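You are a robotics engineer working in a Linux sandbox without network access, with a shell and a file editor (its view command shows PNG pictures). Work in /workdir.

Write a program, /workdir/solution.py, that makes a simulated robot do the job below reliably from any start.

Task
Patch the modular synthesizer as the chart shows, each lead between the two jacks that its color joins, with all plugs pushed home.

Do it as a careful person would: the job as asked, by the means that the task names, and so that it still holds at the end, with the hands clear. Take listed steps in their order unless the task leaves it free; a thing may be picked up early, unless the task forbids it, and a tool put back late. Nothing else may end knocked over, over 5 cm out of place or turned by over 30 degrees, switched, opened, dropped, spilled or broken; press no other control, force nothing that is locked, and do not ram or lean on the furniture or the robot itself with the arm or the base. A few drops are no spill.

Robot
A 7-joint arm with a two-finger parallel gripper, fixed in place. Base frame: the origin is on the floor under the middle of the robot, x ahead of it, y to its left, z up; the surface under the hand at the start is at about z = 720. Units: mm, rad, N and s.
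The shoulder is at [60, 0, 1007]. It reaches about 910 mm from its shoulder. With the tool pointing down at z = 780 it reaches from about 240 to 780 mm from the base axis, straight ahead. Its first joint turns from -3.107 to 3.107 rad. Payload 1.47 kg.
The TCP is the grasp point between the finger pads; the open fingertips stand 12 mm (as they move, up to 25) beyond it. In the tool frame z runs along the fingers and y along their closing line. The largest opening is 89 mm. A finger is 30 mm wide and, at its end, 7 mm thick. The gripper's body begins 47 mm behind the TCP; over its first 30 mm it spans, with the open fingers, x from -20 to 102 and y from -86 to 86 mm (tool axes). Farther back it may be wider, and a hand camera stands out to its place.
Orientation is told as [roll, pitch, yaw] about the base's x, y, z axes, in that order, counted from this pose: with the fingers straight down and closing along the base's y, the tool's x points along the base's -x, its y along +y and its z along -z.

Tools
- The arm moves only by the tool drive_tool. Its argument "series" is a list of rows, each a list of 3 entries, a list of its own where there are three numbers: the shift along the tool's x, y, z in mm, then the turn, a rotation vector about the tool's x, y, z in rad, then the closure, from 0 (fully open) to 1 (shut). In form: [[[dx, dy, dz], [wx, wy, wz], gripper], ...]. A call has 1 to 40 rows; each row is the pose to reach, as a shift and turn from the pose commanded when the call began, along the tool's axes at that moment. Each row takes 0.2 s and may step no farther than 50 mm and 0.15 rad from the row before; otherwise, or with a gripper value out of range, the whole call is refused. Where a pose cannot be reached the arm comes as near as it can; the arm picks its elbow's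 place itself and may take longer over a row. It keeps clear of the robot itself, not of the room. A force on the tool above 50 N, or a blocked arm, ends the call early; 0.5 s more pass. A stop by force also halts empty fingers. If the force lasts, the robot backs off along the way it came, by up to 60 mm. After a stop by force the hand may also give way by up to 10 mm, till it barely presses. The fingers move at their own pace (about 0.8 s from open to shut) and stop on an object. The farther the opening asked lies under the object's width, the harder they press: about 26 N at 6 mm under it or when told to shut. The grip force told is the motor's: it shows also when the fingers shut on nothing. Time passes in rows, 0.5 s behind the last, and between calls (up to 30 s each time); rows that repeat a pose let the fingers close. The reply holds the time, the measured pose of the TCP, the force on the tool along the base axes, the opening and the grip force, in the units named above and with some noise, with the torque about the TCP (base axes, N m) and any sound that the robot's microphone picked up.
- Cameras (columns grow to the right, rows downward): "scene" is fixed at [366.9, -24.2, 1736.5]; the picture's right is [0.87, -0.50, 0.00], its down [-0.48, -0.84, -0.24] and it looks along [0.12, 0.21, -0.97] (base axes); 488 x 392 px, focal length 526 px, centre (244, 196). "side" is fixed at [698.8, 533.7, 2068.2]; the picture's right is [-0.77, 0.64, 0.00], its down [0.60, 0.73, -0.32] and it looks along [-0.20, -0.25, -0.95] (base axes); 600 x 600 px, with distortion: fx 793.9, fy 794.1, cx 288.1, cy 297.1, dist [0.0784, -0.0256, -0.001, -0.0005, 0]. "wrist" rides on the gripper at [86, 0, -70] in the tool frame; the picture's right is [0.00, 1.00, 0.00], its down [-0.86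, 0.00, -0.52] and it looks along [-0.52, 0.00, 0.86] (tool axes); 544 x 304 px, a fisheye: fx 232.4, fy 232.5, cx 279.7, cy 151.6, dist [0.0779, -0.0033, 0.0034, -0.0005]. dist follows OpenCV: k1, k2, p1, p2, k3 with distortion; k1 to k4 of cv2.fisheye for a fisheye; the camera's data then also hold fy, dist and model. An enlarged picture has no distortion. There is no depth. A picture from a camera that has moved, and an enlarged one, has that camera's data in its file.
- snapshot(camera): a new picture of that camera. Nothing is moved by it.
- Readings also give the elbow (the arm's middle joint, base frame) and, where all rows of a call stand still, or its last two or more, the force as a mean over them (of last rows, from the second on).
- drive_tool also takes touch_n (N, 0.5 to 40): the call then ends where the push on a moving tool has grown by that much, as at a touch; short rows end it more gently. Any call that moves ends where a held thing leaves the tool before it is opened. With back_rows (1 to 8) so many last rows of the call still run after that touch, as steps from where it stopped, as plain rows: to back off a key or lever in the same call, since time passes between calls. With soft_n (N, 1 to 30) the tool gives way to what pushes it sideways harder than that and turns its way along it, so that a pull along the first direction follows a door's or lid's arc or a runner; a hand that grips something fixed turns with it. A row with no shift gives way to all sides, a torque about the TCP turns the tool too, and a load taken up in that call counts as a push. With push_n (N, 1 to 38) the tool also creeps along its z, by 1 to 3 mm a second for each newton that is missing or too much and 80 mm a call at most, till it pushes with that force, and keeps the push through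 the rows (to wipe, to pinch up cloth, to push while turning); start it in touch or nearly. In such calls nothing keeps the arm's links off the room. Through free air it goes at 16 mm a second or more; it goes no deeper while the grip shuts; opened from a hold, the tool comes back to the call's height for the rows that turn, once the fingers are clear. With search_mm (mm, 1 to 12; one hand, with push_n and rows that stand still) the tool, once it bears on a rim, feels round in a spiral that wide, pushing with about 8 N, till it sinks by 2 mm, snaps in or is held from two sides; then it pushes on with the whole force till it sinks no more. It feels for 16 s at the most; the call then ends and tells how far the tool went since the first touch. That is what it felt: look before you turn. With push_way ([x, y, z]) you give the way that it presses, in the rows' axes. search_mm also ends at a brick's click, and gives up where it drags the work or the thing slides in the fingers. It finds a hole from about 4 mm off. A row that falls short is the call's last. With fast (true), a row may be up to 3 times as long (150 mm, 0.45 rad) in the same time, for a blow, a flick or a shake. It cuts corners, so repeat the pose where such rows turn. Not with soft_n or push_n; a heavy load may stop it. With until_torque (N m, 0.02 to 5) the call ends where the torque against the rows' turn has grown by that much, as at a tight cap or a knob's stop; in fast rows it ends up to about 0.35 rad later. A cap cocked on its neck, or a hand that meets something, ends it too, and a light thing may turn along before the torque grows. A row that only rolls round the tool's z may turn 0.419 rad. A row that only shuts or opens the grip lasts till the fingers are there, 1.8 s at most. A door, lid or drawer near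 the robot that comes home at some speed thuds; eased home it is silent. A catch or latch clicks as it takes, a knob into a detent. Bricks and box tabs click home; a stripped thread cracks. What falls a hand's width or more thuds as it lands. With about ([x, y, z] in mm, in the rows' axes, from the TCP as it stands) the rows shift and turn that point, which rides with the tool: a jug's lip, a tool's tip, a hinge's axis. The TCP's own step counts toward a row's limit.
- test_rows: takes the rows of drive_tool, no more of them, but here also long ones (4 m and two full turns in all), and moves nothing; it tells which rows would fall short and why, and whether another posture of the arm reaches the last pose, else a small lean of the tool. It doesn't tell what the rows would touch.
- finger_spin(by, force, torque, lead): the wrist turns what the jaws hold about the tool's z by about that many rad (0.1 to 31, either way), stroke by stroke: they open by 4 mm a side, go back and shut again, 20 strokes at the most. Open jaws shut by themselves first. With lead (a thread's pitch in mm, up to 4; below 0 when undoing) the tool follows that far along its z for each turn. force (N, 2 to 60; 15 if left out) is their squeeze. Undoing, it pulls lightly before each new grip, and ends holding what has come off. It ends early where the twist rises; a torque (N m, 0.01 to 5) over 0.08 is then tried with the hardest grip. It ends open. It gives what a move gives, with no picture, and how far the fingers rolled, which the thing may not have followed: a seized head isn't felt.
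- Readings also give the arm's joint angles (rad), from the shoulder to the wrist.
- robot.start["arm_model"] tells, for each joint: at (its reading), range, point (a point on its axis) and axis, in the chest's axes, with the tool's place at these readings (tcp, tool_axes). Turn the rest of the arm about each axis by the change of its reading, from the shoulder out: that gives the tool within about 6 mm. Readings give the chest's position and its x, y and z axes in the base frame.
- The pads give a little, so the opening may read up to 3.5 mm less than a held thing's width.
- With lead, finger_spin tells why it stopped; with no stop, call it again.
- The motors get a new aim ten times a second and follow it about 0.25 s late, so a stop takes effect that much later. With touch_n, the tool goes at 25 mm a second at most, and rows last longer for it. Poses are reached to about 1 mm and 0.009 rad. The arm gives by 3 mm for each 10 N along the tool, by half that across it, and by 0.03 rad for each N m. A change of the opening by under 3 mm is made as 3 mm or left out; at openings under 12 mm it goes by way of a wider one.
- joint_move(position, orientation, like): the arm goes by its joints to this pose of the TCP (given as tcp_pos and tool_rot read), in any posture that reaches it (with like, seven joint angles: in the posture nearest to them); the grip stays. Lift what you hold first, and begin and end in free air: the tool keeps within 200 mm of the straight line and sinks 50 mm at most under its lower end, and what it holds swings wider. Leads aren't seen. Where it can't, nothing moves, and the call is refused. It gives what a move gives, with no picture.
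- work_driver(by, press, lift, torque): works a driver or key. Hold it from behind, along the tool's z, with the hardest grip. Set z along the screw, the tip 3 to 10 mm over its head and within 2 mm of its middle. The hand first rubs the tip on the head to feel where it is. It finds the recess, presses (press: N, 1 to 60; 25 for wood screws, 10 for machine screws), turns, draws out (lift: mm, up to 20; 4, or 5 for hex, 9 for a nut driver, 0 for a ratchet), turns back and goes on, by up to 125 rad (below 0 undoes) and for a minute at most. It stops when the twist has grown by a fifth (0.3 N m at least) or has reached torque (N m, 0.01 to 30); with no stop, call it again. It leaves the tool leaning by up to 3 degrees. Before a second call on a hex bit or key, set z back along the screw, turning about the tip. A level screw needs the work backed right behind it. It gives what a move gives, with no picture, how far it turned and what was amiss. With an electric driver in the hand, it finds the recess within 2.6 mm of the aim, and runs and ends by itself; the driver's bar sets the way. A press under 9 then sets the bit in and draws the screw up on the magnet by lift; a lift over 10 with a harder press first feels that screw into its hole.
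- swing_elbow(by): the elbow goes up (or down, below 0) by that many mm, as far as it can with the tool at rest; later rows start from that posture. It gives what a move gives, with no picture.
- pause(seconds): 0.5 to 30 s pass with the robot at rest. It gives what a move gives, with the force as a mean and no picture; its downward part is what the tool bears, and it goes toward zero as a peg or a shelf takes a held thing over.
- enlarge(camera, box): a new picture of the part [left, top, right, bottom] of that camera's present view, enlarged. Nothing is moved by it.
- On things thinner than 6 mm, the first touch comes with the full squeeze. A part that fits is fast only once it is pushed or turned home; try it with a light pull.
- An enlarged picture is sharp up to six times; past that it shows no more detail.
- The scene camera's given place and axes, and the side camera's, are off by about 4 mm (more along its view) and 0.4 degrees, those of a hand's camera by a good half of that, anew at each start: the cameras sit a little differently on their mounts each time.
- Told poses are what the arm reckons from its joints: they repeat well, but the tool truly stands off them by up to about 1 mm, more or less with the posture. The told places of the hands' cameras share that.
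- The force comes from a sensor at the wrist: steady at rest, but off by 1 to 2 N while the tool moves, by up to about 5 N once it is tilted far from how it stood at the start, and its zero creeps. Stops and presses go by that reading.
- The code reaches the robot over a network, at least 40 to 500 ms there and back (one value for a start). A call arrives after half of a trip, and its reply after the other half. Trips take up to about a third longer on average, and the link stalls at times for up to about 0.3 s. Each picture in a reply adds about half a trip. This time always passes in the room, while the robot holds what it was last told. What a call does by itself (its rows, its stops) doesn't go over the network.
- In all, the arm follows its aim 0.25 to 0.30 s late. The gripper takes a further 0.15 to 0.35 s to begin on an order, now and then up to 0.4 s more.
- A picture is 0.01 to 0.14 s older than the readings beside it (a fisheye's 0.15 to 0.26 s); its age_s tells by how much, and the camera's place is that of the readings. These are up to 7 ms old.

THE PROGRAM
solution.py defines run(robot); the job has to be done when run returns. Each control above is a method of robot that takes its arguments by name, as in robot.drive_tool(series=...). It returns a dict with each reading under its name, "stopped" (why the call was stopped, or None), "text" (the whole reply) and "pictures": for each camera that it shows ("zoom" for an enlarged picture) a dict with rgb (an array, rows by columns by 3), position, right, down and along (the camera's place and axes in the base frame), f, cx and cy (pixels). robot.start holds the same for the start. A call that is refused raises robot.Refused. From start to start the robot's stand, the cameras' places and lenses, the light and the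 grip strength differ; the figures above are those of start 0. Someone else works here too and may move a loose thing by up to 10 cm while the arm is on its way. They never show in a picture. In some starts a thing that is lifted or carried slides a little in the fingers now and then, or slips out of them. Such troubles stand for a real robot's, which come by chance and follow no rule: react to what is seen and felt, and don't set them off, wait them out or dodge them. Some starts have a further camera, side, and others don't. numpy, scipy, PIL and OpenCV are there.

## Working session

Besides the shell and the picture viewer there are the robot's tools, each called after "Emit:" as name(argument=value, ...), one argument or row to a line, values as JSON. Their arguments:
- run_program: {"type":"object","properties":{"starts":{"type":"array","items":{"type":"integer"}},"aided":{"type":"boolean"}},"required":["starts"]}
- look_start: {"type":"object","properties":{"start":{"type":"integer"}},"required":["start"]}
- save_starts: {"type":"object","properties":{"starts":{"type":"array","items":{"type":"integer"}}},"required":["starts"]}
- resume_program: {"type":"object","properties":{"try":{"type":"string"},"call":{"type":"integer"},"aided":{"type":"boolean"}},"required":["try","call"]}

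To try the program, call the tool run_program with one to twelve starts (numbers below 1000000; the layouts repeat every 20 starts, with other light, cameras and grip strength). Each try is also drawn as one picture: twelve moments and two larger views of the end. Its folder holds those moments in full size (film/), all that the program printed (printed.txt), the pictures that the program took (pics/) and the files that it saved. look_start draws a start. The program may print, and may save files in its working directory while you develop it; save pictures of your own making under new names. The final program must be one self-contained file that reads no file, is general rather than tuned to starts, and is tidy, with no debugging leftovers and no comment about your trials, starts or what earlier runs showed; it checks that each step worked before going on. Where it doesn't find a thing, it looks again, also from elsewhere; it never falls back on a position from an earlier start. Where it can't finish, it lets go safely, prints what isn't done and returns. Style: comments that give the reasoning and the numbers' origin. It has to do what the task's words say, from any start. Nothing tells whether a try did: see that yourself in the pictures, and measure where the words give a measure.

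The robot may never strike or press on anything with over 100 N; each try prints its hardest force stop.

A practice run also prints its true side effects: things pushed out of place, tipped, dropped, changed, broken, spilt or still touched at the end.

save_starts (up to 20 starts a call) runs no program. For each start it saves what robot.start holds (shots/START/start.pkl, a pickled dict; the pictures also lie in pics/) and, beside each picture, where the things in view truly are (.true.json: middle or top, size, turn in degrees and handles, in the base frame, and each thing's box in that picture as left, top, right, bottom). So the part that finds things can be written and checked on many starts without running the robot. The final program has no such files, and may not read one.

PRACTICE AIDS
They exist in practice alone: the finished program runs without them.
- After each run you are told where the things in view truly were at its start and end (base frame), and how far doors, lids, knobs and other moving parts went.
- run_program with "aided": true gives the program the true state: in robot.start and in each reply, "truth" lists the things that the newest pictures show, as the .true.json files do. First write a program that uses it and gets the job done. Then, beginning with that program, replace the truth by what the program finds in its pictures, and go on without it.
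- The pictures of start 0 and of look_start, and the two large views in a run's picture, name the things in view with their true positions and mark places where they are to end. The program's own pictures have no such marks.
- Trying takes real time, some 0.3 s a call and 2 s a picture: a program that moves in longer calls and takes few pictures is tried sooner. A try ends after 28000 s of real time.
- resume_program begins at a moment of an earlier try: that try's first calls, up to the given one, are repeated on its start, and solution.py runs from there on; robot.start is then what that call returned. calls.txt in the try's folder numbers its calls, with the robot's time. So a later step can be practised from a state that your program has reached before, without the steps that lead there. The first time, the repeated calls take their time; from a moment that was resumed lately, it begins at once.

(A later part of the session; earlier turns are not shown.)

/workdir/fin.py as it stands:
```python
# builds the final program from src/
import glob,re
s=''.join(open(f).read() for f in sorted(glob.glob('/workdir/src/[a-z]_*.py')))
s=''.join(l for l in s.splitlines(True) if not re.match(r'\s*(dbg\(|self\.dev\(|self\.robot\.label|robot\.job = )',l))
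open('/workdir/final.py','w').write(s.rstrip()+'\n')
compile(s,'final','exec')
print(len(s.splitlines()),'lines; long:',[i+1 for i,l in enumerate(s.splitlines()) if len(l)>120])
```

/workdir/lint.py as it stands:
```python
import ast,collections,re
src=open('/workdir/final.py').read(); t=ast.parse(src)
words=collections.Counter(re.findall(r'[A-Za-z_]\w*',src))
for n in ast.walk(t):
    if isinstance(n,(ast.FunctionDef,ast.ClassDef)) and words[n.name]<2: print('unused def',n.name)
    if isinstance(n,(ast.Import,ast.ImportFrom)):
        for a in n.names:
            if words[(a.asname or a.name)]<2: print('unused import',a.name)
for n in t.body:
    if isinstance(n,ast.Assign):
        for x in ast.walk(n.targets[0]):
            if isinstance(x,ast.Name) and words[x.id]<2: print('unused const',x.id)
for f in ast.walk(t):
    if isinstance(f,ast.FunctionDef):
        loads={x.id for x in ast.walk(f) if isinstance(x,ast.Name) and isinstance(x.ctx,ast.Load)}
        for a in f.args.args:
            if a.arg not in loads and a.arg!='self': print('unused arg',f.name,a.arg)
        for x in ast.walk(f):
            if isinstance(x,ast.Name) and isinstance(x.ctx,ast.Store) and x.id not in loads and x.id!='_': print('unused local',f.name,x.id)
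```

```bash
cd /workdir; ls; python3 fin.py; python3 lint.py; wc -l final.py final_050.py solution.py; diff final_050.py final.py
```

```text
__pycache__
b.sh
dl.py
ds27.pkl
e1.py
e2.py
fin.py
final.py
final_050.py
hd.py
held.pkl
hx.py
inj
inj.py
kin.py
last.sh
lib0.py
lint.py
m1.py
m2.py
m3.py
mk.py
mont.py
o.sh
o2.sh
ov.py
pics
pr.sh
pv.py
pv2.py
queue.txt
reach.py
runs
shots
solution.py
src
src_020
src_024
src_025
src_026
src_027
src_028
src_049
src_050
src_057
src_planner
start0
t1.py
t10.py
t11.py
t11v.py
t12.py
t13.py
t14.py
t15.py
t2.py
t3.py
t4.py
t5.py
t6.py
t7.py
t8.py
t9.py
tr.py
v
variants.txt
1560 lines; long: []
  1560 final.py
  1429 final_050.py
  1429 solution.py
  4418 total
7c7
< from scipy.ndimage import gaussian_filter1d, map_coordinates, maximum_filter1d
---
> from scipy.ndimage import gaussian_filter1d, map_coordinates, maximum_filter1d, uniform_filter
49a50,53
> class Astray(Trouble):
>     """A loose plug is not found, or cannot be taken as it lies."""
> 
> 
525c529
< def colour_mask(rgb, colour, white_from):
---
> def colour_mask(rgb, colour, white_from, hue_within=22):
533c537
<         mask = (np.abs((hue - HUES[colour] + 180) % 360 - 180) < 22) & vivid & (value > 20)
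---
>         mask = (np.abs((hue - HUES[colour] + 180) % 360 - 180) < hue_within) & vivid & (value > 20)
536a541,545
> def white_levels(colour):
>     """The values of white_from to try, over the ground's brightness: the mat is pale grey, the panel dark."""
>     return np.array([1.35, 1.6, 1.15, 2.1] if colour == 'white' else [0])
> 
> 
697c706
<     for white_from in ground * np.array([1.35, 1.6, 1.15, 2.1] if colour == 'white' else [0]):
---
>     for white_from in ground * white_levels(colour):
718a728,782
> def barrel_mask(view, colour, white_from, distance):
>     """Where a picture has a lead's colour over more than a cord's width. The case's wood is 15 degrees off red."""
>     size = 2 * int(4 * view.focal[0] / distance) + 1
>     mask = colour_mask(view.rgb, colour, white_from * np.median(view.rgb.max(2)), 10 if colour == 'red' else 22)
>     return cv2.morphologyEx(mask, cv2.MORPH_OPEN, cv2.getStructuringElement(cv2.MORPH_ELLIPSE, (size, size)))
> 
> 
> def masked(view, mask, points):
>     return map_coordinates(mask, np.moveaxis(view.pixels(points), -1, 0)[::-1], order=0)
> 
> 
> def fit_to_masks(views, masks, near):
>     """The barrel near a point whose outlines fit the masks best, and the share in which they overlap."""
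>     sights = unit([near - view.position for view in views])
>     flatten = np.eye(3) - sights[:, :, None] * sights[:, None]
>     points = np.array([Sheet(np.zeros(3), *view.axes.T[:2], (27, 27), 1.5).points.reshape(-1, 3) for view in views])
>     points = points @ flatten
>     shown = np.array([masked(view, mask, near + grid) for view, mask, grid in zip(views, masks, points)])
> 
>     def misfit(v):
>         # A rod with round ends has about the barrel's outline.
>         offsets = points - (flatten @ v[:3])[:, None]
>         half = (flatten @ unit(v[3:]))[:, None] * (BARREL_LENGTH / 2 - 0.7 * BARREL_RADIUS)
>         along = np.clip(np.sum(offsets * half, 2) / (np.sum(half ** 2, 2) + 1e-6), -1, 1)
>         model = np.clip(0.5 + (BARREL_RADIUS - np.linalg.norm(offsets - along[..., None] * half, axis=2)) / 1.5, 0, 1)
>         return -np.mean(np.minimum(model, shown).sum(1) / (np.maximum(model, shown).sum(1) + 1))
> 
>     guesses = [np.r_[0, 0, 0, 10 * level(yaw * DEG) + 3 * UP] for yaw in range(0, 360, 90)]
>     best = min((minimize(misfit, v, method='Nelder-Mead',
>                          options={'initial_simplex': np.vstack([v, v + 3 * np.eye(6)]), 'maxfev': 300})
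>                 for v in guesses), key=lambda fit: fit.fun)
>     return Plug(near + best.x[:3], unit(best.x[3:])), -best.fun
> 
> 
> def find_in_space(views, colour, centre, case, filled):
>     """The loose plug near a point, in any attitude, or None: it is where most views show its colour."""
>     def free(points):
>         """Not in a standing plug, nor at the chart with its coloured legend."""
>         local = case.to_local(points)[..., :2]
>         apart = [np.linalg.norm(local - JACKS[key][:2], axis=-1) > BARREL_RADIUS + 3 for key in filled]
>         return np.all([local[..., 1] < 130, *apart], 0)
> 
>     points = centre + np.moveaxis(np.mgrid[-90:90:2.5, -90:90:2.5, -65:65:2.5], 0, -1)
>     for white_from in white_levels(colour) if len(views) > 2 else ():
>         masks = [barrel_mask(view, colour, white_from, np.linalg.norm(centre - view.position)) for view in views]
>         votes = np.mean([masked(view, mask, points) for view, mask in zip(views, masks)], 0) ** 2
>         # A barrel stands out of the space round it; a pale stretch of the mat does not.
>         contrast = uniform_filter(votes * free(points), 5) - 2 * uniform_filter(votes, 21, mode='nearest')
>         plug, overlap = fit_to_masks(views, masks, points[np.unravel_index(contrast.argmax(), contrast.shape)])
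>         if overlap > 0.55 and free(plug.middle):         # a barrel gives about 0.8, a tangle of cords 0.3
>             evidence = sum(pin_evidence(view, plug, colour) for view in views)
>             return plug._replace(axis=np.copysign(1, evidence) * plug.axis)
>     return None
> 
> 
802c866,867
<     coloured = colour_mask(rgb, colour, 0.55 * np.percentile(bright, 75)).mean(1)
---
>     panel = np.percentile(view.sample(level_sheet(jack, 0.0, (25, 25), 2.0).points).max(2), 35)
>     coloured = colour_mask(rgb, colour, max(0.55 * np.percentile(bright, 75), 1.2 * panel)).mean(1)
808c873
<     tops = [top for top in np.arange(-5, 30, 0.5) + BARREL_LENGTH
---
>     tops = [top for top in np.arange(-3, 30, 0.5) + BARREL_LENGTH
903a969
>         self.laid_out = {}                                   # where they lay at first
908a975
>         self.missed = []                                     # where the jaws have shut on nothing
998a1066
>         self.laid_out = dict(self.loose)
1047c1115
<         raise Trouble(f'no loose {colour} plug is in sight')
---
>         raise Astray(f'no loose {colour} plug is in sight')
1058c1126
<             raise Trouble(f'the {colour} plug is no longer where it lay')
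---
>             raise Astray(f'the {colour} plug does not lie where it seemed to')
1071c1139
<             raise Trouble(f'the {colour} plug lies too near the case')
---
>             raise Astray(f'the {colour} plug lies too near the case')
1080c1148
<             raise Trouble(f'the jaws did not shut on the {colour} barrel')
---
>             raise Astray(f'the jaws did not shut on the {colour} barrel')
1100a1169,1224
>     def search_in_space(self, colour, near):
>         """A loose plug that leans on the case, hangs by its cord or lies among the knobs."""
>         places = [self.case.to_base([x, y, 0.0]) for x in (-160, 0, 160) for y in (-70, 60)]
>         for place in sorted(places, key=lambda place: np.linalg.norm(place - near)):
>             for _ in range(2):                           # the second time with the plug in the middle of the views
>                 views = [self.look(place, 110, 280, swing * DEG, lean * DEG)
>                          for swing, lean in ((-140, 20), (-60, 15), (0, -15), (60, 15), (140, 20))]
>                 plug = find_in_space([view for view in views if view], colour, place, self.case, self.filled)
>                 if plug is None:
>                     break
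>                 if np.linalg.norm(plug.middle - place) < 60:
>                     return plug
>                 place = plug.middle
>         raise Astray(f'no loose {colour} plug is near the case')
> 
>     def roomiest_grasp(self, plug):
>         """Where the fingers get at a plug best: from its pin to the stiff bit of cord behind its boot."""
>         def merit(pose, station, aside):
>             gaps = [min(self.gap(pose.moved(-back * pose.axes[:, 2])), 6) for back in (0, 12, 25)]
>             sunk = max(self.case.origin[2] - MAT_DEPTH - (pose.p + HAND_POINTS @ pose.axes.T)[:, 2].min(), 0)
>             faults = [abs(winding(pose)) > 166 * DEG, *(np.linalg.norm(pose.p - p) < 12 for p in self.missed)]
>             # In mm of room; an upright grasp on the barrel's middle is the surest.
>             unsure = abs(station) / 10 + abs(aside) / 4 + abs(pose.lean) / (30 * DEG)
>             return min(gaps) + np.mean(gaps) / 3 - sunk - unsure - 20 * any(faults)
> 
>         options = []
>         stations, leans = range(-40, 31, 5), range(-45, 46, 15)
>         for station, aside, lean, about in itertools.product(stations, (-4, 0, 4), leans, (0, 180)):
>             pose = Pose.putting(FINGER_END + [0.0, aside, -5.0], plug.along(station),
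>                                 bearing(plug.axis) + about * DEG, lean * DEG)
>             options.append((merit(pose, station, aside), pose))
>         for _, pose in sorted(options, key=lambda option: -option[0])[:40]:
>             if self.hand.can_reach(*self.route(pose.moved(-50 * pose.axes[:, 2])), pose):
>                 return pose
>         raise Astray('a loose plug is out of reach')
> 
>     def retrieve(self, colour, near):
>         """Takes a plug that lies badly, and lays it on a free place where its lead lay at first."""
>         plug = self.search_in_space(colour, near)
>         grasp = self.roomiest_grasp(plug)
>         clear = grasp.moved(-50 * grasp.axes[:, 2])
>         lying = [other.middle for others in self.loose.values() for other in others]
>         spot = min(self.laid_out[colour] or [Plug(self.on_mat(0, -170), self.case.axes[:, 0])],
>                    key=lambda spot: (any(np.linalg.norm(spot.middle - other) < 35 for other in lying),
>                                      np.linalg.norm(spot.middle - self.case.origin)))
>         self.taken_from = grasp_of(spot)._replace(yaw=bearing(spot.axis) + grasp.yaw - bearing(plug.axis))
>         self.hand.move(*self.route(clear.moved(40 * UP)))
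>         self.hand.move(clear, touch_n=4)
>         self.hand.shift(grasp.p - self.hand.p, step=2.0, touch_n=3)
>         self.hand.grip(0)
>         if self.hand.width < 2:
>             self.missed.append(grasp.p)
>             raise Astray(f'the jaws missed the {colour} plug')
>         self.let_go()
>         self.loose[colour] = [spot]
> 
1342a1467,1468
>         # In a single view, a plug that lies behind an empty jack may seem to stand in it.
>         seen = {key: heights if key in self.filled or len(heights) > 1 else [] for key, heights in seen.items()}
1382c1508
<         failures = dict.fromkeys(COLOURS, 0)
---
>         failures, astray = dict.fromkeys(COLOURS, 0), {}
1393a1520,1521
>                 elif colour in astray:
>                     self.retrieve(colour, astray.pop(colour))
1401a1530,1532
>                     # The first time, the plug may just have been moved while the hand was on its way.
>                     if isinstance(trouble, Astray) and failures[colour] > 1:
>                         astray[colour] = self.hand.p
```

```bash
cd /workdir; cp final.py solution.py; cp final.py final_058.py; sed -n 1,520p final.py
```

```text
"""Patch a modular synthesizer as its chart shows."""
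import itertools
from collections import namedtuple

import cv2
import numpy as np
from scipy.ndimage import gaussian_filter1d, map_coordinates, maximum_filter1d, uniform_filter
from scipy.optimize import least_squares, minimize
from scipy.spatial.transform import Rotation

# Lengths are in mm, angles in rad, forces in N.
DEG = np.pi / 180
UP = np.array([0.0, 0.0, 1.0])

# The robot, from its description.
TABLE_Z = 720.0
SHOULDER = np.array([60.0, 0.0, 1007.0])
WRIST_BEHIND = 250.0                 # from the TCP to the wrist joints
WRIST_REACH = 670.0                  # from the shoulder, with the elbow still a little bent
TOOL_AT_ZERO = np.diag([-1.0, 1.0, -1.0])
MAX_OPENING = 89.0
FINGERTIP = 25.0                     # beyond the TCP when the jaws are nearly shut
FINGER_HALF_WIDTH = 15.0
CAMERA_IN_TOOL = np.array([86.0, 0.0, -70.0])

# The synthesizer and its board, as measured. Case axes: x along the rows, y to the back.
PANEL_HEIGHT = 60.0                  # over the table
MAT_DEPTH = 50.0                     # the mat lies this far under the panel
CASE_HALF = np.array([158.0, 75.0])
JACKS = {(col, row): np.array([58.0 * (col - 2), (-36.0, 12.0)[row], 0.0])
         for col in range(5) for row in range(2)}
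NUT_RADIUS = 7.0                     # mean radius of the white hexagon round a jack
HOLE_RADIUS = 3.6

# A plug: steel pin, coloured barrel, black boot, then the cord.
PIN_LENGTH = 30.0
BARREL_LENGTH, BARREL_RADIUS = 32.0, 7.0
BOOT_LENGTH, BOOT_RADIUS = 10.0, 4.5
CORD_LENGTH = 395.0


class Trouble(Exception):
    """A step did not work; the text says which."""


class Stopped(Trouble):
    """A move through free air ended early."""


class Astray(Trouble):
    """A loose plug is not found, or cannot be taken as it lies."""


# ---------------------------------------------------------------- geometry

def unit(v):
    v = np.asarray(v, float)
    return v / np.linalg.norm(v, axis=-1, keepdims=True)


def wrap(angle):
    return (angle + np.pi) % (2 * np.pi) - np.pi


def level(yaw):
    """The horizontal unit vector with this bearing."""
    return np.array([np.cos(yaw), np.sin(yaw), 0.0])


def bearing(v):
    return np.arctan2(v[1], v[0])


def turn(vector):
    return Rotation.from_rotvec(vector).as_matrix()


class Pose(namedtuple('Pose', 'p yaw lean')):
    """A tool pose whose jaws close along a horizontal line, as all of this job's do.

    yaw is the bearing of the camera's side of the hand; lean tips the wrist to that side.
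    """

    @property
    def axes(self):
        side = level(self.yaw)
        x = np.cos(self.lean) * side - np.sin(self.lean) * UP
        z = -np.sin(self.lean) * side - np.cos(self.lean) * UP
        return np.column_stack([x, np.cross(z, x), z])

    @classmethod
    def putting(cls, tool_point, place, yaw, lean):
        """The pose that puts a point of the tool at a place."""
        return cls(place - cls(None, yaw, lean).axes @ tool_point, yaw, lean)

    def moved(self, shift):
        return self._replace(p=self.p + shift)

    def at_height(self, z):
        return self._replace(p=np.array([self.p[0], self.p[1], z]))


class Case(namedtuple('Case', 'origin yaw')):
    """The middle of the panel and the bearing of its rows."""

    @property
    def axes(self):
        return turn(self.yaw * UP)

    def to_base(self, local):
        return self.origin + np.asarray(local, float) @ self.axes.T

    def to_local(self, points):
        return (points - self.origin) @ self.axes

    def jack(self, key):
        return self.to_base(JACKS[key])


# ---------------------------------------------------------------- cameras

class View:
    """A picture with its camera.

    For the hand's camera, mount corrects the told pose (shift, then turn, in the camera's
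    axes), gains undo its colour cast, and opening is that of the jaws, which stand in its picture.
    """

    def __init__(self, picture, mount=np.zeros(6), gains=1.0, opening=None):
        self.picture, self.opening = picture, opening
        self.rgb = np.minimum(np.asarray(picture['rgb']) * gains, 255).astype(np.float32)
        told = np.column_stack([picture['right'], picture['down'], picture['along']])
        told = Rotation.from_matrix(told).as_matrix()
        self.position = np.asarray(picture['position'], float) + told @ mount[:3]
        self.axes = told @ turn(mount[3:])
        self.focal = np.array([picture['f'], picture.get('fy', picture['f'])])
        self.centre = np.array([picture['cx'], picture['cy']])

    def corrected(self, mount, gains=1.0):
        return View(self.picture, mount, gains, self.opening)

    def pixels(self, points):
        q = (points - self.position) @ self.axes
        xy = q[..., :2] / np.maximum(q[..., 2:], 1e-3)
        r2 = np.sum(xy ** 2, axis=-1, keepdims=True) + 1e-12
        k = self.picture.get('dist')
        if self.picture.get('model') == 'fisheye':
            angle = np.arctan(np.sqrt(r2))
            xy = xy * angle * np.polyval([*k[3::-1], 1.0], angle ** 2) / np.sqrt(r2)
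        elif k is not None:          # the tangential terms stay under a pixel
            xy = xy * np.polyval([k[1], k[0], 1.0], np.minimum(r2, 1.0))
        return xy * self.focal + self.centre

    def rays(self, pixels):
        """Directions of pixels of an enlarged picture, which has no distortion."""
        xy = (np.asarray(pixels, float) - self.centre) / self.focal
        return unit(xy @ self.axes[:, :2].T + self.axes[:, 2])

    def sees(self, points):
        """Which points lie in the picture and, for the hand's camera, clear of the fingers."""
        q = (points - self.position) @ self.axes
        uv = self.pixels(points)
        seen = (q[..., 2] > 1) & np.all((uv >= 0) & (uv <= np.array(self.rgb.shape[1::-1]) - 1), -1)
        if self.opening is not None:
            # The fingers begin 5 degrees under the camera's axis and reach to 140 mm from it.
            across, down = q[..., 0] / np.linalg.norm(q, axis=-1), np.arctan2(q[..., 1], q[..., 2])
            seen &= (down < 3 * DEG) | ((np.abs(across) < self.opening / 2 / 140) & (down < 30 * DEG))
        return seen

    def sees_round(self, point, radius):
        return self.sees(point + radius * np.array([level(a) for a in np.arange(8) * 45 * DEG])).all()

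    def sample(self, points):
        """The colours at a 2-D array of points."""
        uv = self.pixels(points).astype(np.float32)
        return cv2.remap(self.rgb, uv[..., 0], uv[..., 1], cv2.INTER_LINEAR, borderMode=cv2.BORDER_REPLICATE)


class Sheet:
    """A grid of points on a plane, for looking at that plane to scale. Rows run along ey."""

    def __init__(self, centre, ex, ey, half, cell):
        self.centre, self.ex, self.ey, self.cell = centre, ex, ey, cell
        self.middle = np.round(np.asarray(half) / cell).astype(int)
        rows, cols = np.mgrid[:2 * self.middle[1] + 1, :2 * self.middle[0] + 1]
        self.points = self.place(np.dstack([cols, rows]))

    def place(self, cells):
        offset = (np.asarray(cells, float) - self.middle) * self.cell
        return self.centre + offset[..., :1] * self.ex + offset[..., 1:] * self.ey

    def cells(self, points):
        offset = points - self.centre
        return np.stack([offset @ self.ex, offset @ self.ey], -1) / self.cell + self.middle

    def disc(self, diameter):
        size = 2 * int(diameter / self.cell / 2) + 1
        return cv2.getStructuringElement(cv2.MORPH_ELLIPSE, (size, size))


def level_sheet(centre, yaw, half, cell):
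    return Sheet(centre, level(yaw), level(yaw + 90 * DEG), half, cell)


# ---------------------------------------------------------------- the hand

def viewing_pose(point, distance, yaw, lean):
    """The pose that has a point in the middle of the picture's half that the fingers leave free."""
    aim = np.array([-np.sin(15 * DEG), 0.0, np.cos(15 * DEG)])
    return Pose.putting(CAMERA_IN_TOOL + distance * aim, point, yaw, lean)


def to_wrist(pose):
    """From the shoulder to the wrist joints."""
    return pose.p - WRIST_BEHIND * pose.axes[:, 2] - SHOULDER


def wrist_bearing(pose):
    """The bearing of the arm's plane."""
    return bearing(to_wrist(pose))


def winding(pose):
    """About how far the last joint is turned from the middle of its range."""
    return wrap(pose.yaw - wrist_bearing(pose))


def heading(pose):
    """The pose's yaw as the last joint gets there: it cannot take the camera across the robot's side."""
    return wrist_bearing(pose) + winding(pose)


def reaching_axes(pose):
    """The pose's axes, tipped towards the robot by as much as it takes to reach it."""
    hinge = level(bearing(pose.p - SHOULDER) - 90 * DEG)
    for tip in np.arange(0, 45) * DEG:
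        axes = turn(tip * hinge) @ pose.axes
        if np.linalg.norm(pose.p - WRIST_BEHIND * axes[:, 2] - SHOULDER) < WRIST_REACH:
            break
    return axes


class Hand:
    """Moves the tool and takes pictures with its camera."""

    def __init__(self, robot):
        self.robot = robot
        self.heard = ''
        self.note(robot.start)
        self.closure = float(np.clip(1 - self.width / MAX_OPENING, 0, 1))
        self.mount, self.gains = np.zeros(6), 1.0
        self.lens = robot.start['pictures']['wrist']
        told = View(self.lens)
        self.camera_place = (told.position - self.p) @ self.axes
        self.camera_axes = self.axes.T @ told.axes

    def note(self, reading):
        self.reading = reading
        self.p = np.array(reading['tcp_pos'], float)
        self.axes = Rotation.from_euler('xyz', reading['tool_rot']).as_matrix() @ TOOL_AT_ZERO
        self.force = np.array(reading.get('mean force', reading['wrist_force']), float)
        self.width = reading['grip_width']
        self.heard += str(reading.get('heard') or '')
        return reading.get('stopped')

    @property
    def pose(self):
        yaw = bearing(self.axes[:, 1]) + 90 * DEG
        return Pose(self.p, yaw, np.arctan2(-self.axes[:, 2] @ level(yaw), -self.axes[2, 2]))

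    @property
    def holds_barrel(self):
        return self.closure == 1 and abs(self.width - 2 * BARREL_RADIUS) < 1.5

    def path(self, stops, step, swing):
        """Poses from here through the stops, at most step and swing apart. Large turns go round the far side."""
        last = self.pose
        wound = -self.reading['joint angles'][6]
        wound += wrap(last.yaw - wrist_bearing(last) - wound)
        poses = []
        for stop in stops:
            by = wrap(stop.yaw - last.yaw)
            plane_by = wrap(wrist_bearing(stop) - wrist_bearing(last))
            if abs(by) > 25 * DEG:
                by = winding(stop) - wound + plane_by
            wound += by - plane_by
            count = max(np.linalg.norm(stop.p - last.p) / step, np.hypot(by, stop.lean - last.lean) / swing, 1)
            count = int(np.ceil(count))
            poses += [Pose(last.p + (stop.p - last.p) * f, last.yaw + by * f, last.lean + (stop.lean - last.lean) * f)
                      for f in np.arange(1, count + 1) / count]
            last = poses[-1]
        return poses

    def offsets(self, poses):
        """The shifts and turns from here to the poses, six numbers each, beginning with here."""
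        offsets = [np.zeros(6)]
        for pose in poses:
            vector = Rotation.from_matrix(self.axes.T @ reaching_axes(pose)).as_rotvec()
            if np.linalg.norm(vector - offsets[-1][3:]) > np.pi:         # carry on past half a turn
                vector -= 2 * np.pi * unit(vector)
            offsets.append(np.r_[(pose.p - self.p) @ self.axes, vector])
        return offsets

    def series(self, offsets):
        return [[offset[:3].tolist(), offset[3:].tolist(), self.closure] for offset in offsets]

    def can_reach(self, *stops):
        try:
            reply = self.robot.test_rows(series=self.series(self.offsets(self.path(stops, 200, 0.6))[1:]))
        except self.robot.Refused:
            return False
        return not reply.get('would fall short')

    def drive(self, poses, **options):
        """Goes through as many of the poses as one call takes. Tells how many, and why it was stopped."""
        rows, count = [], 0
        for before, offset in itertools.pairwise(self.offsets(poses[:39])):
            by = offset - before
            parts = int(max(np.linalg.norm(by[:3]) / 48, np.linalg.norm(by[3:]) / 0.145)) + 1
            # Well under half a turn a call, so that the rows' rotation vectors step evenly.
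            if rows and (len(rows) + parts > 39 or np.linalg.norm(offset[3:]) > 2.3):
                break
            rows += [before + by * part / parts for part in range(1, parts + 1)]
            count += 1
        return count, self.note(self.robot.drive_tool(series=self.series(rows + rows[-1:]), **options))

    def move(self, *stops, step=40, insist=False, **options):
        """Goes through the stops in free air and comes to rest.

        With insist it goes on after a stop by force, unless it is stopped again at once: the
        sensor's zero shifts by up to 5 N as the hand tilts.
        """
        poses, width, stalled = self.path(stops, step, 0.125), self.width, np.inf
        while poses:
            count, stopped = self.drive(poses, **options)
            if stopped:
                if not insist or abs(self.width - width) > 2 or np.linalg.norm(self.p - stalled) < 20:
                    raise Stopped(f"a move was {stopped.split(';')[0]}")
                stalled = self.p
                count = np.argmin([np.linalg.norm(offset * [1, 1, 1, 100, 100, 100])
                                   for offset in self.offsets(poses[:count])[1:]])
            elif np.linalg.norm(self.p - poses[count - 1].p) > 12:
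                raise Trouble('the arm fell short of its aim')
            poses = poses[count:]

    def settle(self, pose, within):
        """Repeats a short move until it is there: the joints stick by up to a millimetre."""
        for _ in range(3):
            if np.linalg.norm(self.p - pose.p) < within:
                return
            self.move(pose)

    def shift(self, by, step=20, rest=1, **options):
        """A straight move from the commanded pose, which may press on something. Tells a stop."""
        count = int(np.clip(np.ceil(np.linalg.norm(by) / step), 1, 40 - rest))
        shares = [*(np.arange(1, count + 1) / count)] + [1.0] * rest
        rows = np.outer(shares, np.r_[by @ self.axes, 0, 0, 0])
        return self.note(self.robot.drive_tool(series=self.series(rows), **options))

    def press(self, force, seconds, **options):
        """Presses straight down and gives way sideways: a side load binds a pin in its jack."""
        return self.shift(np.zeros(3), rest=round(seconds / 0.2), push_n=force, soft_n=1,
                          push_way=(-UP @ self.axes).tolist(), **options)

    def grip(self, opening):
        self.closure = 1 - opening / MAX_OPENING
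        self.shift(np.zeros(3), rest=2)

    def snapshot(self):
        return View(self.robot.snapshot(camera='wrist')['pictures']['wrist'], self.mount, self.gains, self.width)

    def zoom(self, point, radius):
        """An enlarged picture of what lies within radius of a point."""
        right, down, along = (self.axes @ self.camera_axes).T
        now = View({**self.lens, 'position': self.p + self.axes @ self.camera_place,
                    'right': right, 'down': down, 'along': along}, self.mount)
        size = np.array(now.rgb.shape[1::-1])
        half = np.clip(now.focal[0] * np.arctan2(radius, np.linalg.norm(point - now.position)), 30, size[1] / 2)
        middle = np.clip(now.pixels(point), half, size - half)
        box = [int(v) for v in np.r_[middle - half, middle + half]]
        picture = self.robot.enlarge(camera='wrist', box=box)['pictures']['zoom']
        return View(picture, self.mount, self.gains, self.width)


# ---------------------------------------------------------------- finding the case

def ring_response(view, sheet):
    """How much each cell looks like the middle of a jack: a white ring on a dark ground."""
    reach = int(10.5 / sheet.cell)
    radius = sheet.cell * np.hypot(*np.mgrid[-reach:reach + 1, -reach:reach + 1])
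    ring = np.clip(0.5 + np.minimum(radius - HOLE_RADIUS, NUT_RADIUS - radius) / sheet.cell, 0, 1)
    grey = view.sample(sheet.points).mean(2)
    ring = ring.astype(np.float32)
    fit = cv2.matchTemplate(grey, ring, cv2.TM_CCOEFF_NORMED)
    contrast = cv2.matchTemplate(grey, ring, cv2.TM_CCOEFF) / (ring.var() * ring.size)
    # A nut is over 100 grey levels brighter than the panel; faint rings are grain or carpet.
    response = np.pad(fit * np.clip(contrast / 40, 0, 1), reach)
    return response * view.sees(sheet.points)


def find_case(views, panel_z):
    """The case's rough place from distant views: where most rings fit the pattern of the jacks."""
    sheet = level_sheet(np.array([350.0, 0.0, panel_z]), 0.0, (600, 900), 1.5)
    pattern = np.array(list(JACKS.values()))
    best, best_score = None, 3.0     # six rings that fit half-way, at least
    for view in views:
        response = ring_response(view, sheet)
        nearby = cv2.dilate(response, sheet.disc(7))
        rows, cols = np.nonzero((response == cv2.dilate(response, sheet.disc(20))) & (response > 0.35))
        strongest = np.argsort(-response[rows, cols])[:50]
        rings = sheet.points[rows[strongest], cols[strongest]]
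        for a, b in itertools.permutations(rings, 2):
            apart = np.linalg.norm(b - a) / 58.0
            # The panel faces the robot, so its back is the far side.
            if round(apart) not in (2, 3, 4) or abs(apart - round(apart)) > 0.08 or np.cross(b - a, a)[2] < 0:
                continue
            axes = turn(bearing(b - a) * UP)
            origins = (a + b) / 2 - (pattern + [29.0 * round(apart), 0, 0]) @ axes.T
            cells = np.round(sheet.cells(origins[:, None] + pattern @ axes.T)).astype(int)
            cells = np.clip(cells, 0, 2 * sheet.middle)
            scores = nearby[cells[..., 1], cells[..., 0]].sum(1)
            if scores.max() > best_score:
                best, best_score = Case(origins[scores.argmax()], bearing(b - a)), scores.max()
    return best


def find_nut(view, near, slack):
    """The middle of the bare, whole nut within slack of a point on the panel, or None."""
    sheet = level_sheet(near, 0.0, (slack + 11, slack + 11), 0.2)
    if not view.sees_round(near, 9):
        return None
    grey = cv2.GaussianBlur(view.sample(sheet.points).mean(2), (0, 0), 1.0)
    dark, bright = np.percentile(grey, [30, 97])
    for share in (0.5, 0.35, 0.65):  # a shadow may lie over the nut or over the print beside it
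        mask = (grey > dark + share * (bright - dark)).astype(np.uint8)
        for outline in cv2.findContours(mask, cv2.RETR_LIST, cv2.CHAIN_APPROX_NONE)[0]:
            moments = cv2.moments(outline)
            if moments['m00'] < 100:
                continue
            middle = np.array([moments['m10'], moments['m01']]) / moments['m00']
            radii = np.linalg.norm(outline[:, 0] - middle, axis=1) * sheet.cell
            place = sheet.place(middle)
            if (NUT_RADIUS - 1.3 < radii.min() and radii.max() < NUT_RADIUS + 1.6
                    and np.linalg.norm(place - near) < slack and not mask[int(middle[1]), int(middle[0])]):
                return place
    return None


def sight_jacks(view, case, slack):
    """{jack: pixel} for the free jacks that a view shows."""
    places = {key: find_nut(view, case.jack(key), slack) for key in JACKS}
    return {key: view.pixels(place) for key, place in places.items() if place is not None}


def calibrate(sightings, case):
    """The case's pose and the hand camera's mounting error that explain all sightings at once."""
    def errors(v):
        guess, out = Case(v[:3], v[3]), []
        for view, seen in sightings:
            view = view.corrected(v[4:])
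            for key, pixel in seen.items():
                scale = np.linalg.norm(guess.jack(key) - view.position) / view.focal
                out.extend((view.pixels(guess.jack(key)) - pixel) * scale)
        # In mm on the panel; the mount is known to about 2.5 mm and 0.25 degrees.
        return np.r_[out, 0.3 * v[4:7] / 2.5, 0.3 * v[7:] / (0.25 * DEG)]

    fit = least_squares(errors, np.r_[case.origin, case.yaw, np.zeros(6)], loss='soft_l1', f_scale=0.5,
                        x_scale=[1, 1, 1, 0.01, 1, 1, 1, 0.01, 0.01, 0.01])
    return Case(fit.x[:3], fit.x[3]), fit.x[4:], np.sqrt(np.mean(fit.fun[:-6] ** 2))


def white_balance(views, case):
    """The gains of red, green and blue that make the panel a neutral grey."""
    points = level_sheet(case.origin, case.yaw, CASE_HALF - 15, 2.0).points
    grey = np.median(np.vstack([view.sample(points)[view.sees(points)] for view in views]), axis=0)
    return grey.max() / grey


def print_on(view, sheet):
    """How much brighter than its surroundings each cell of a sheet is: the panel's white print."""
    pale = np.log(view.sample(sheet.points).min(2) + 15)
    return np.minimum(cv2.morphologyEx(pale, cv2.MORPH_TOPHAT, sheet.disc(5)), 0.8)


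class PanelMap:
    """The print of the bare panel. It finds the case again when plugs and cords cover the jacks."""

    def __init__(self, views, case):
        sheet = level_sheet(case.origin, case.yaw, CASE_HALF - [10, 3], 0.5)
        layers = np.ma.array([print_on(view, sheet) for view in views],
                             mask=[~view.sees(sheet.points) for view in views])
        self.image = np.ma.median(layers, axis=0).filled(0).astype(np.float32)
        self.points = case.to_local(sheet.points[self.image > 0.4])

    def locate(self, view, case, reach, turns):
        """The case within reach and one of the turns of a pose, or None where too little fits."""
        coarse = cv2.resize(self.image, None, fx=1 / 3, fy=1 / 3, interpolation=cv2.INTER_AREA)
        found = []
        for by in turns:
            sheet = level_sheet(case.origin, case.yaw + by, CASE_HALF + reach, 1.5)
            fit = cv2.matchTemplate(print_on(view, sheet) * view.sees(sheet.points), coarse, cv2.TM_CCOEFF)
            _, score, _, corner = cv2.minMaxLoc(fit)
            found.append((score, by, sheet.place(corner + (np.array(coarse.shape[::-1]) - 1) / 2)))
        _, by, origin = max(found, key=lambda entry: entry[0])
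        sheet = level_sheet(origin, case.yaw + by, CASE_HALF, 0.5)
        points = self.points[view.sees(Case(origin, case.yaw + by).to_base(self.points))]
        if len(points) < 0.2 * len(self.points):
            return None
        image = cv2.GaussianBlur(print_on(view, sheet), (0, 0), 1.5)

        def moved(v):
            return Case(origin + [v[0], v[1], 0.0], case.yaw + by + v[2] / 100)

        def brightness(v):
            return map_coordinates(image, sheet.cells(moved(v).to_base(points)).T[::-1], order=1).mean()

        best = minimize(lambda v: -brightness(v), np.zeros(3), method='Nelder-Mead',
                        options={'initial_simplex': np.vstack([np.zeros(3), np.eye(3)]), 'xatol': 0.03}).x
        # A true fit is about twice as bright as one that is a letter's width off.
        return moved(best) if brightness(best) > 1.55 * brightness(best + [5, 5, 0]) else None
```

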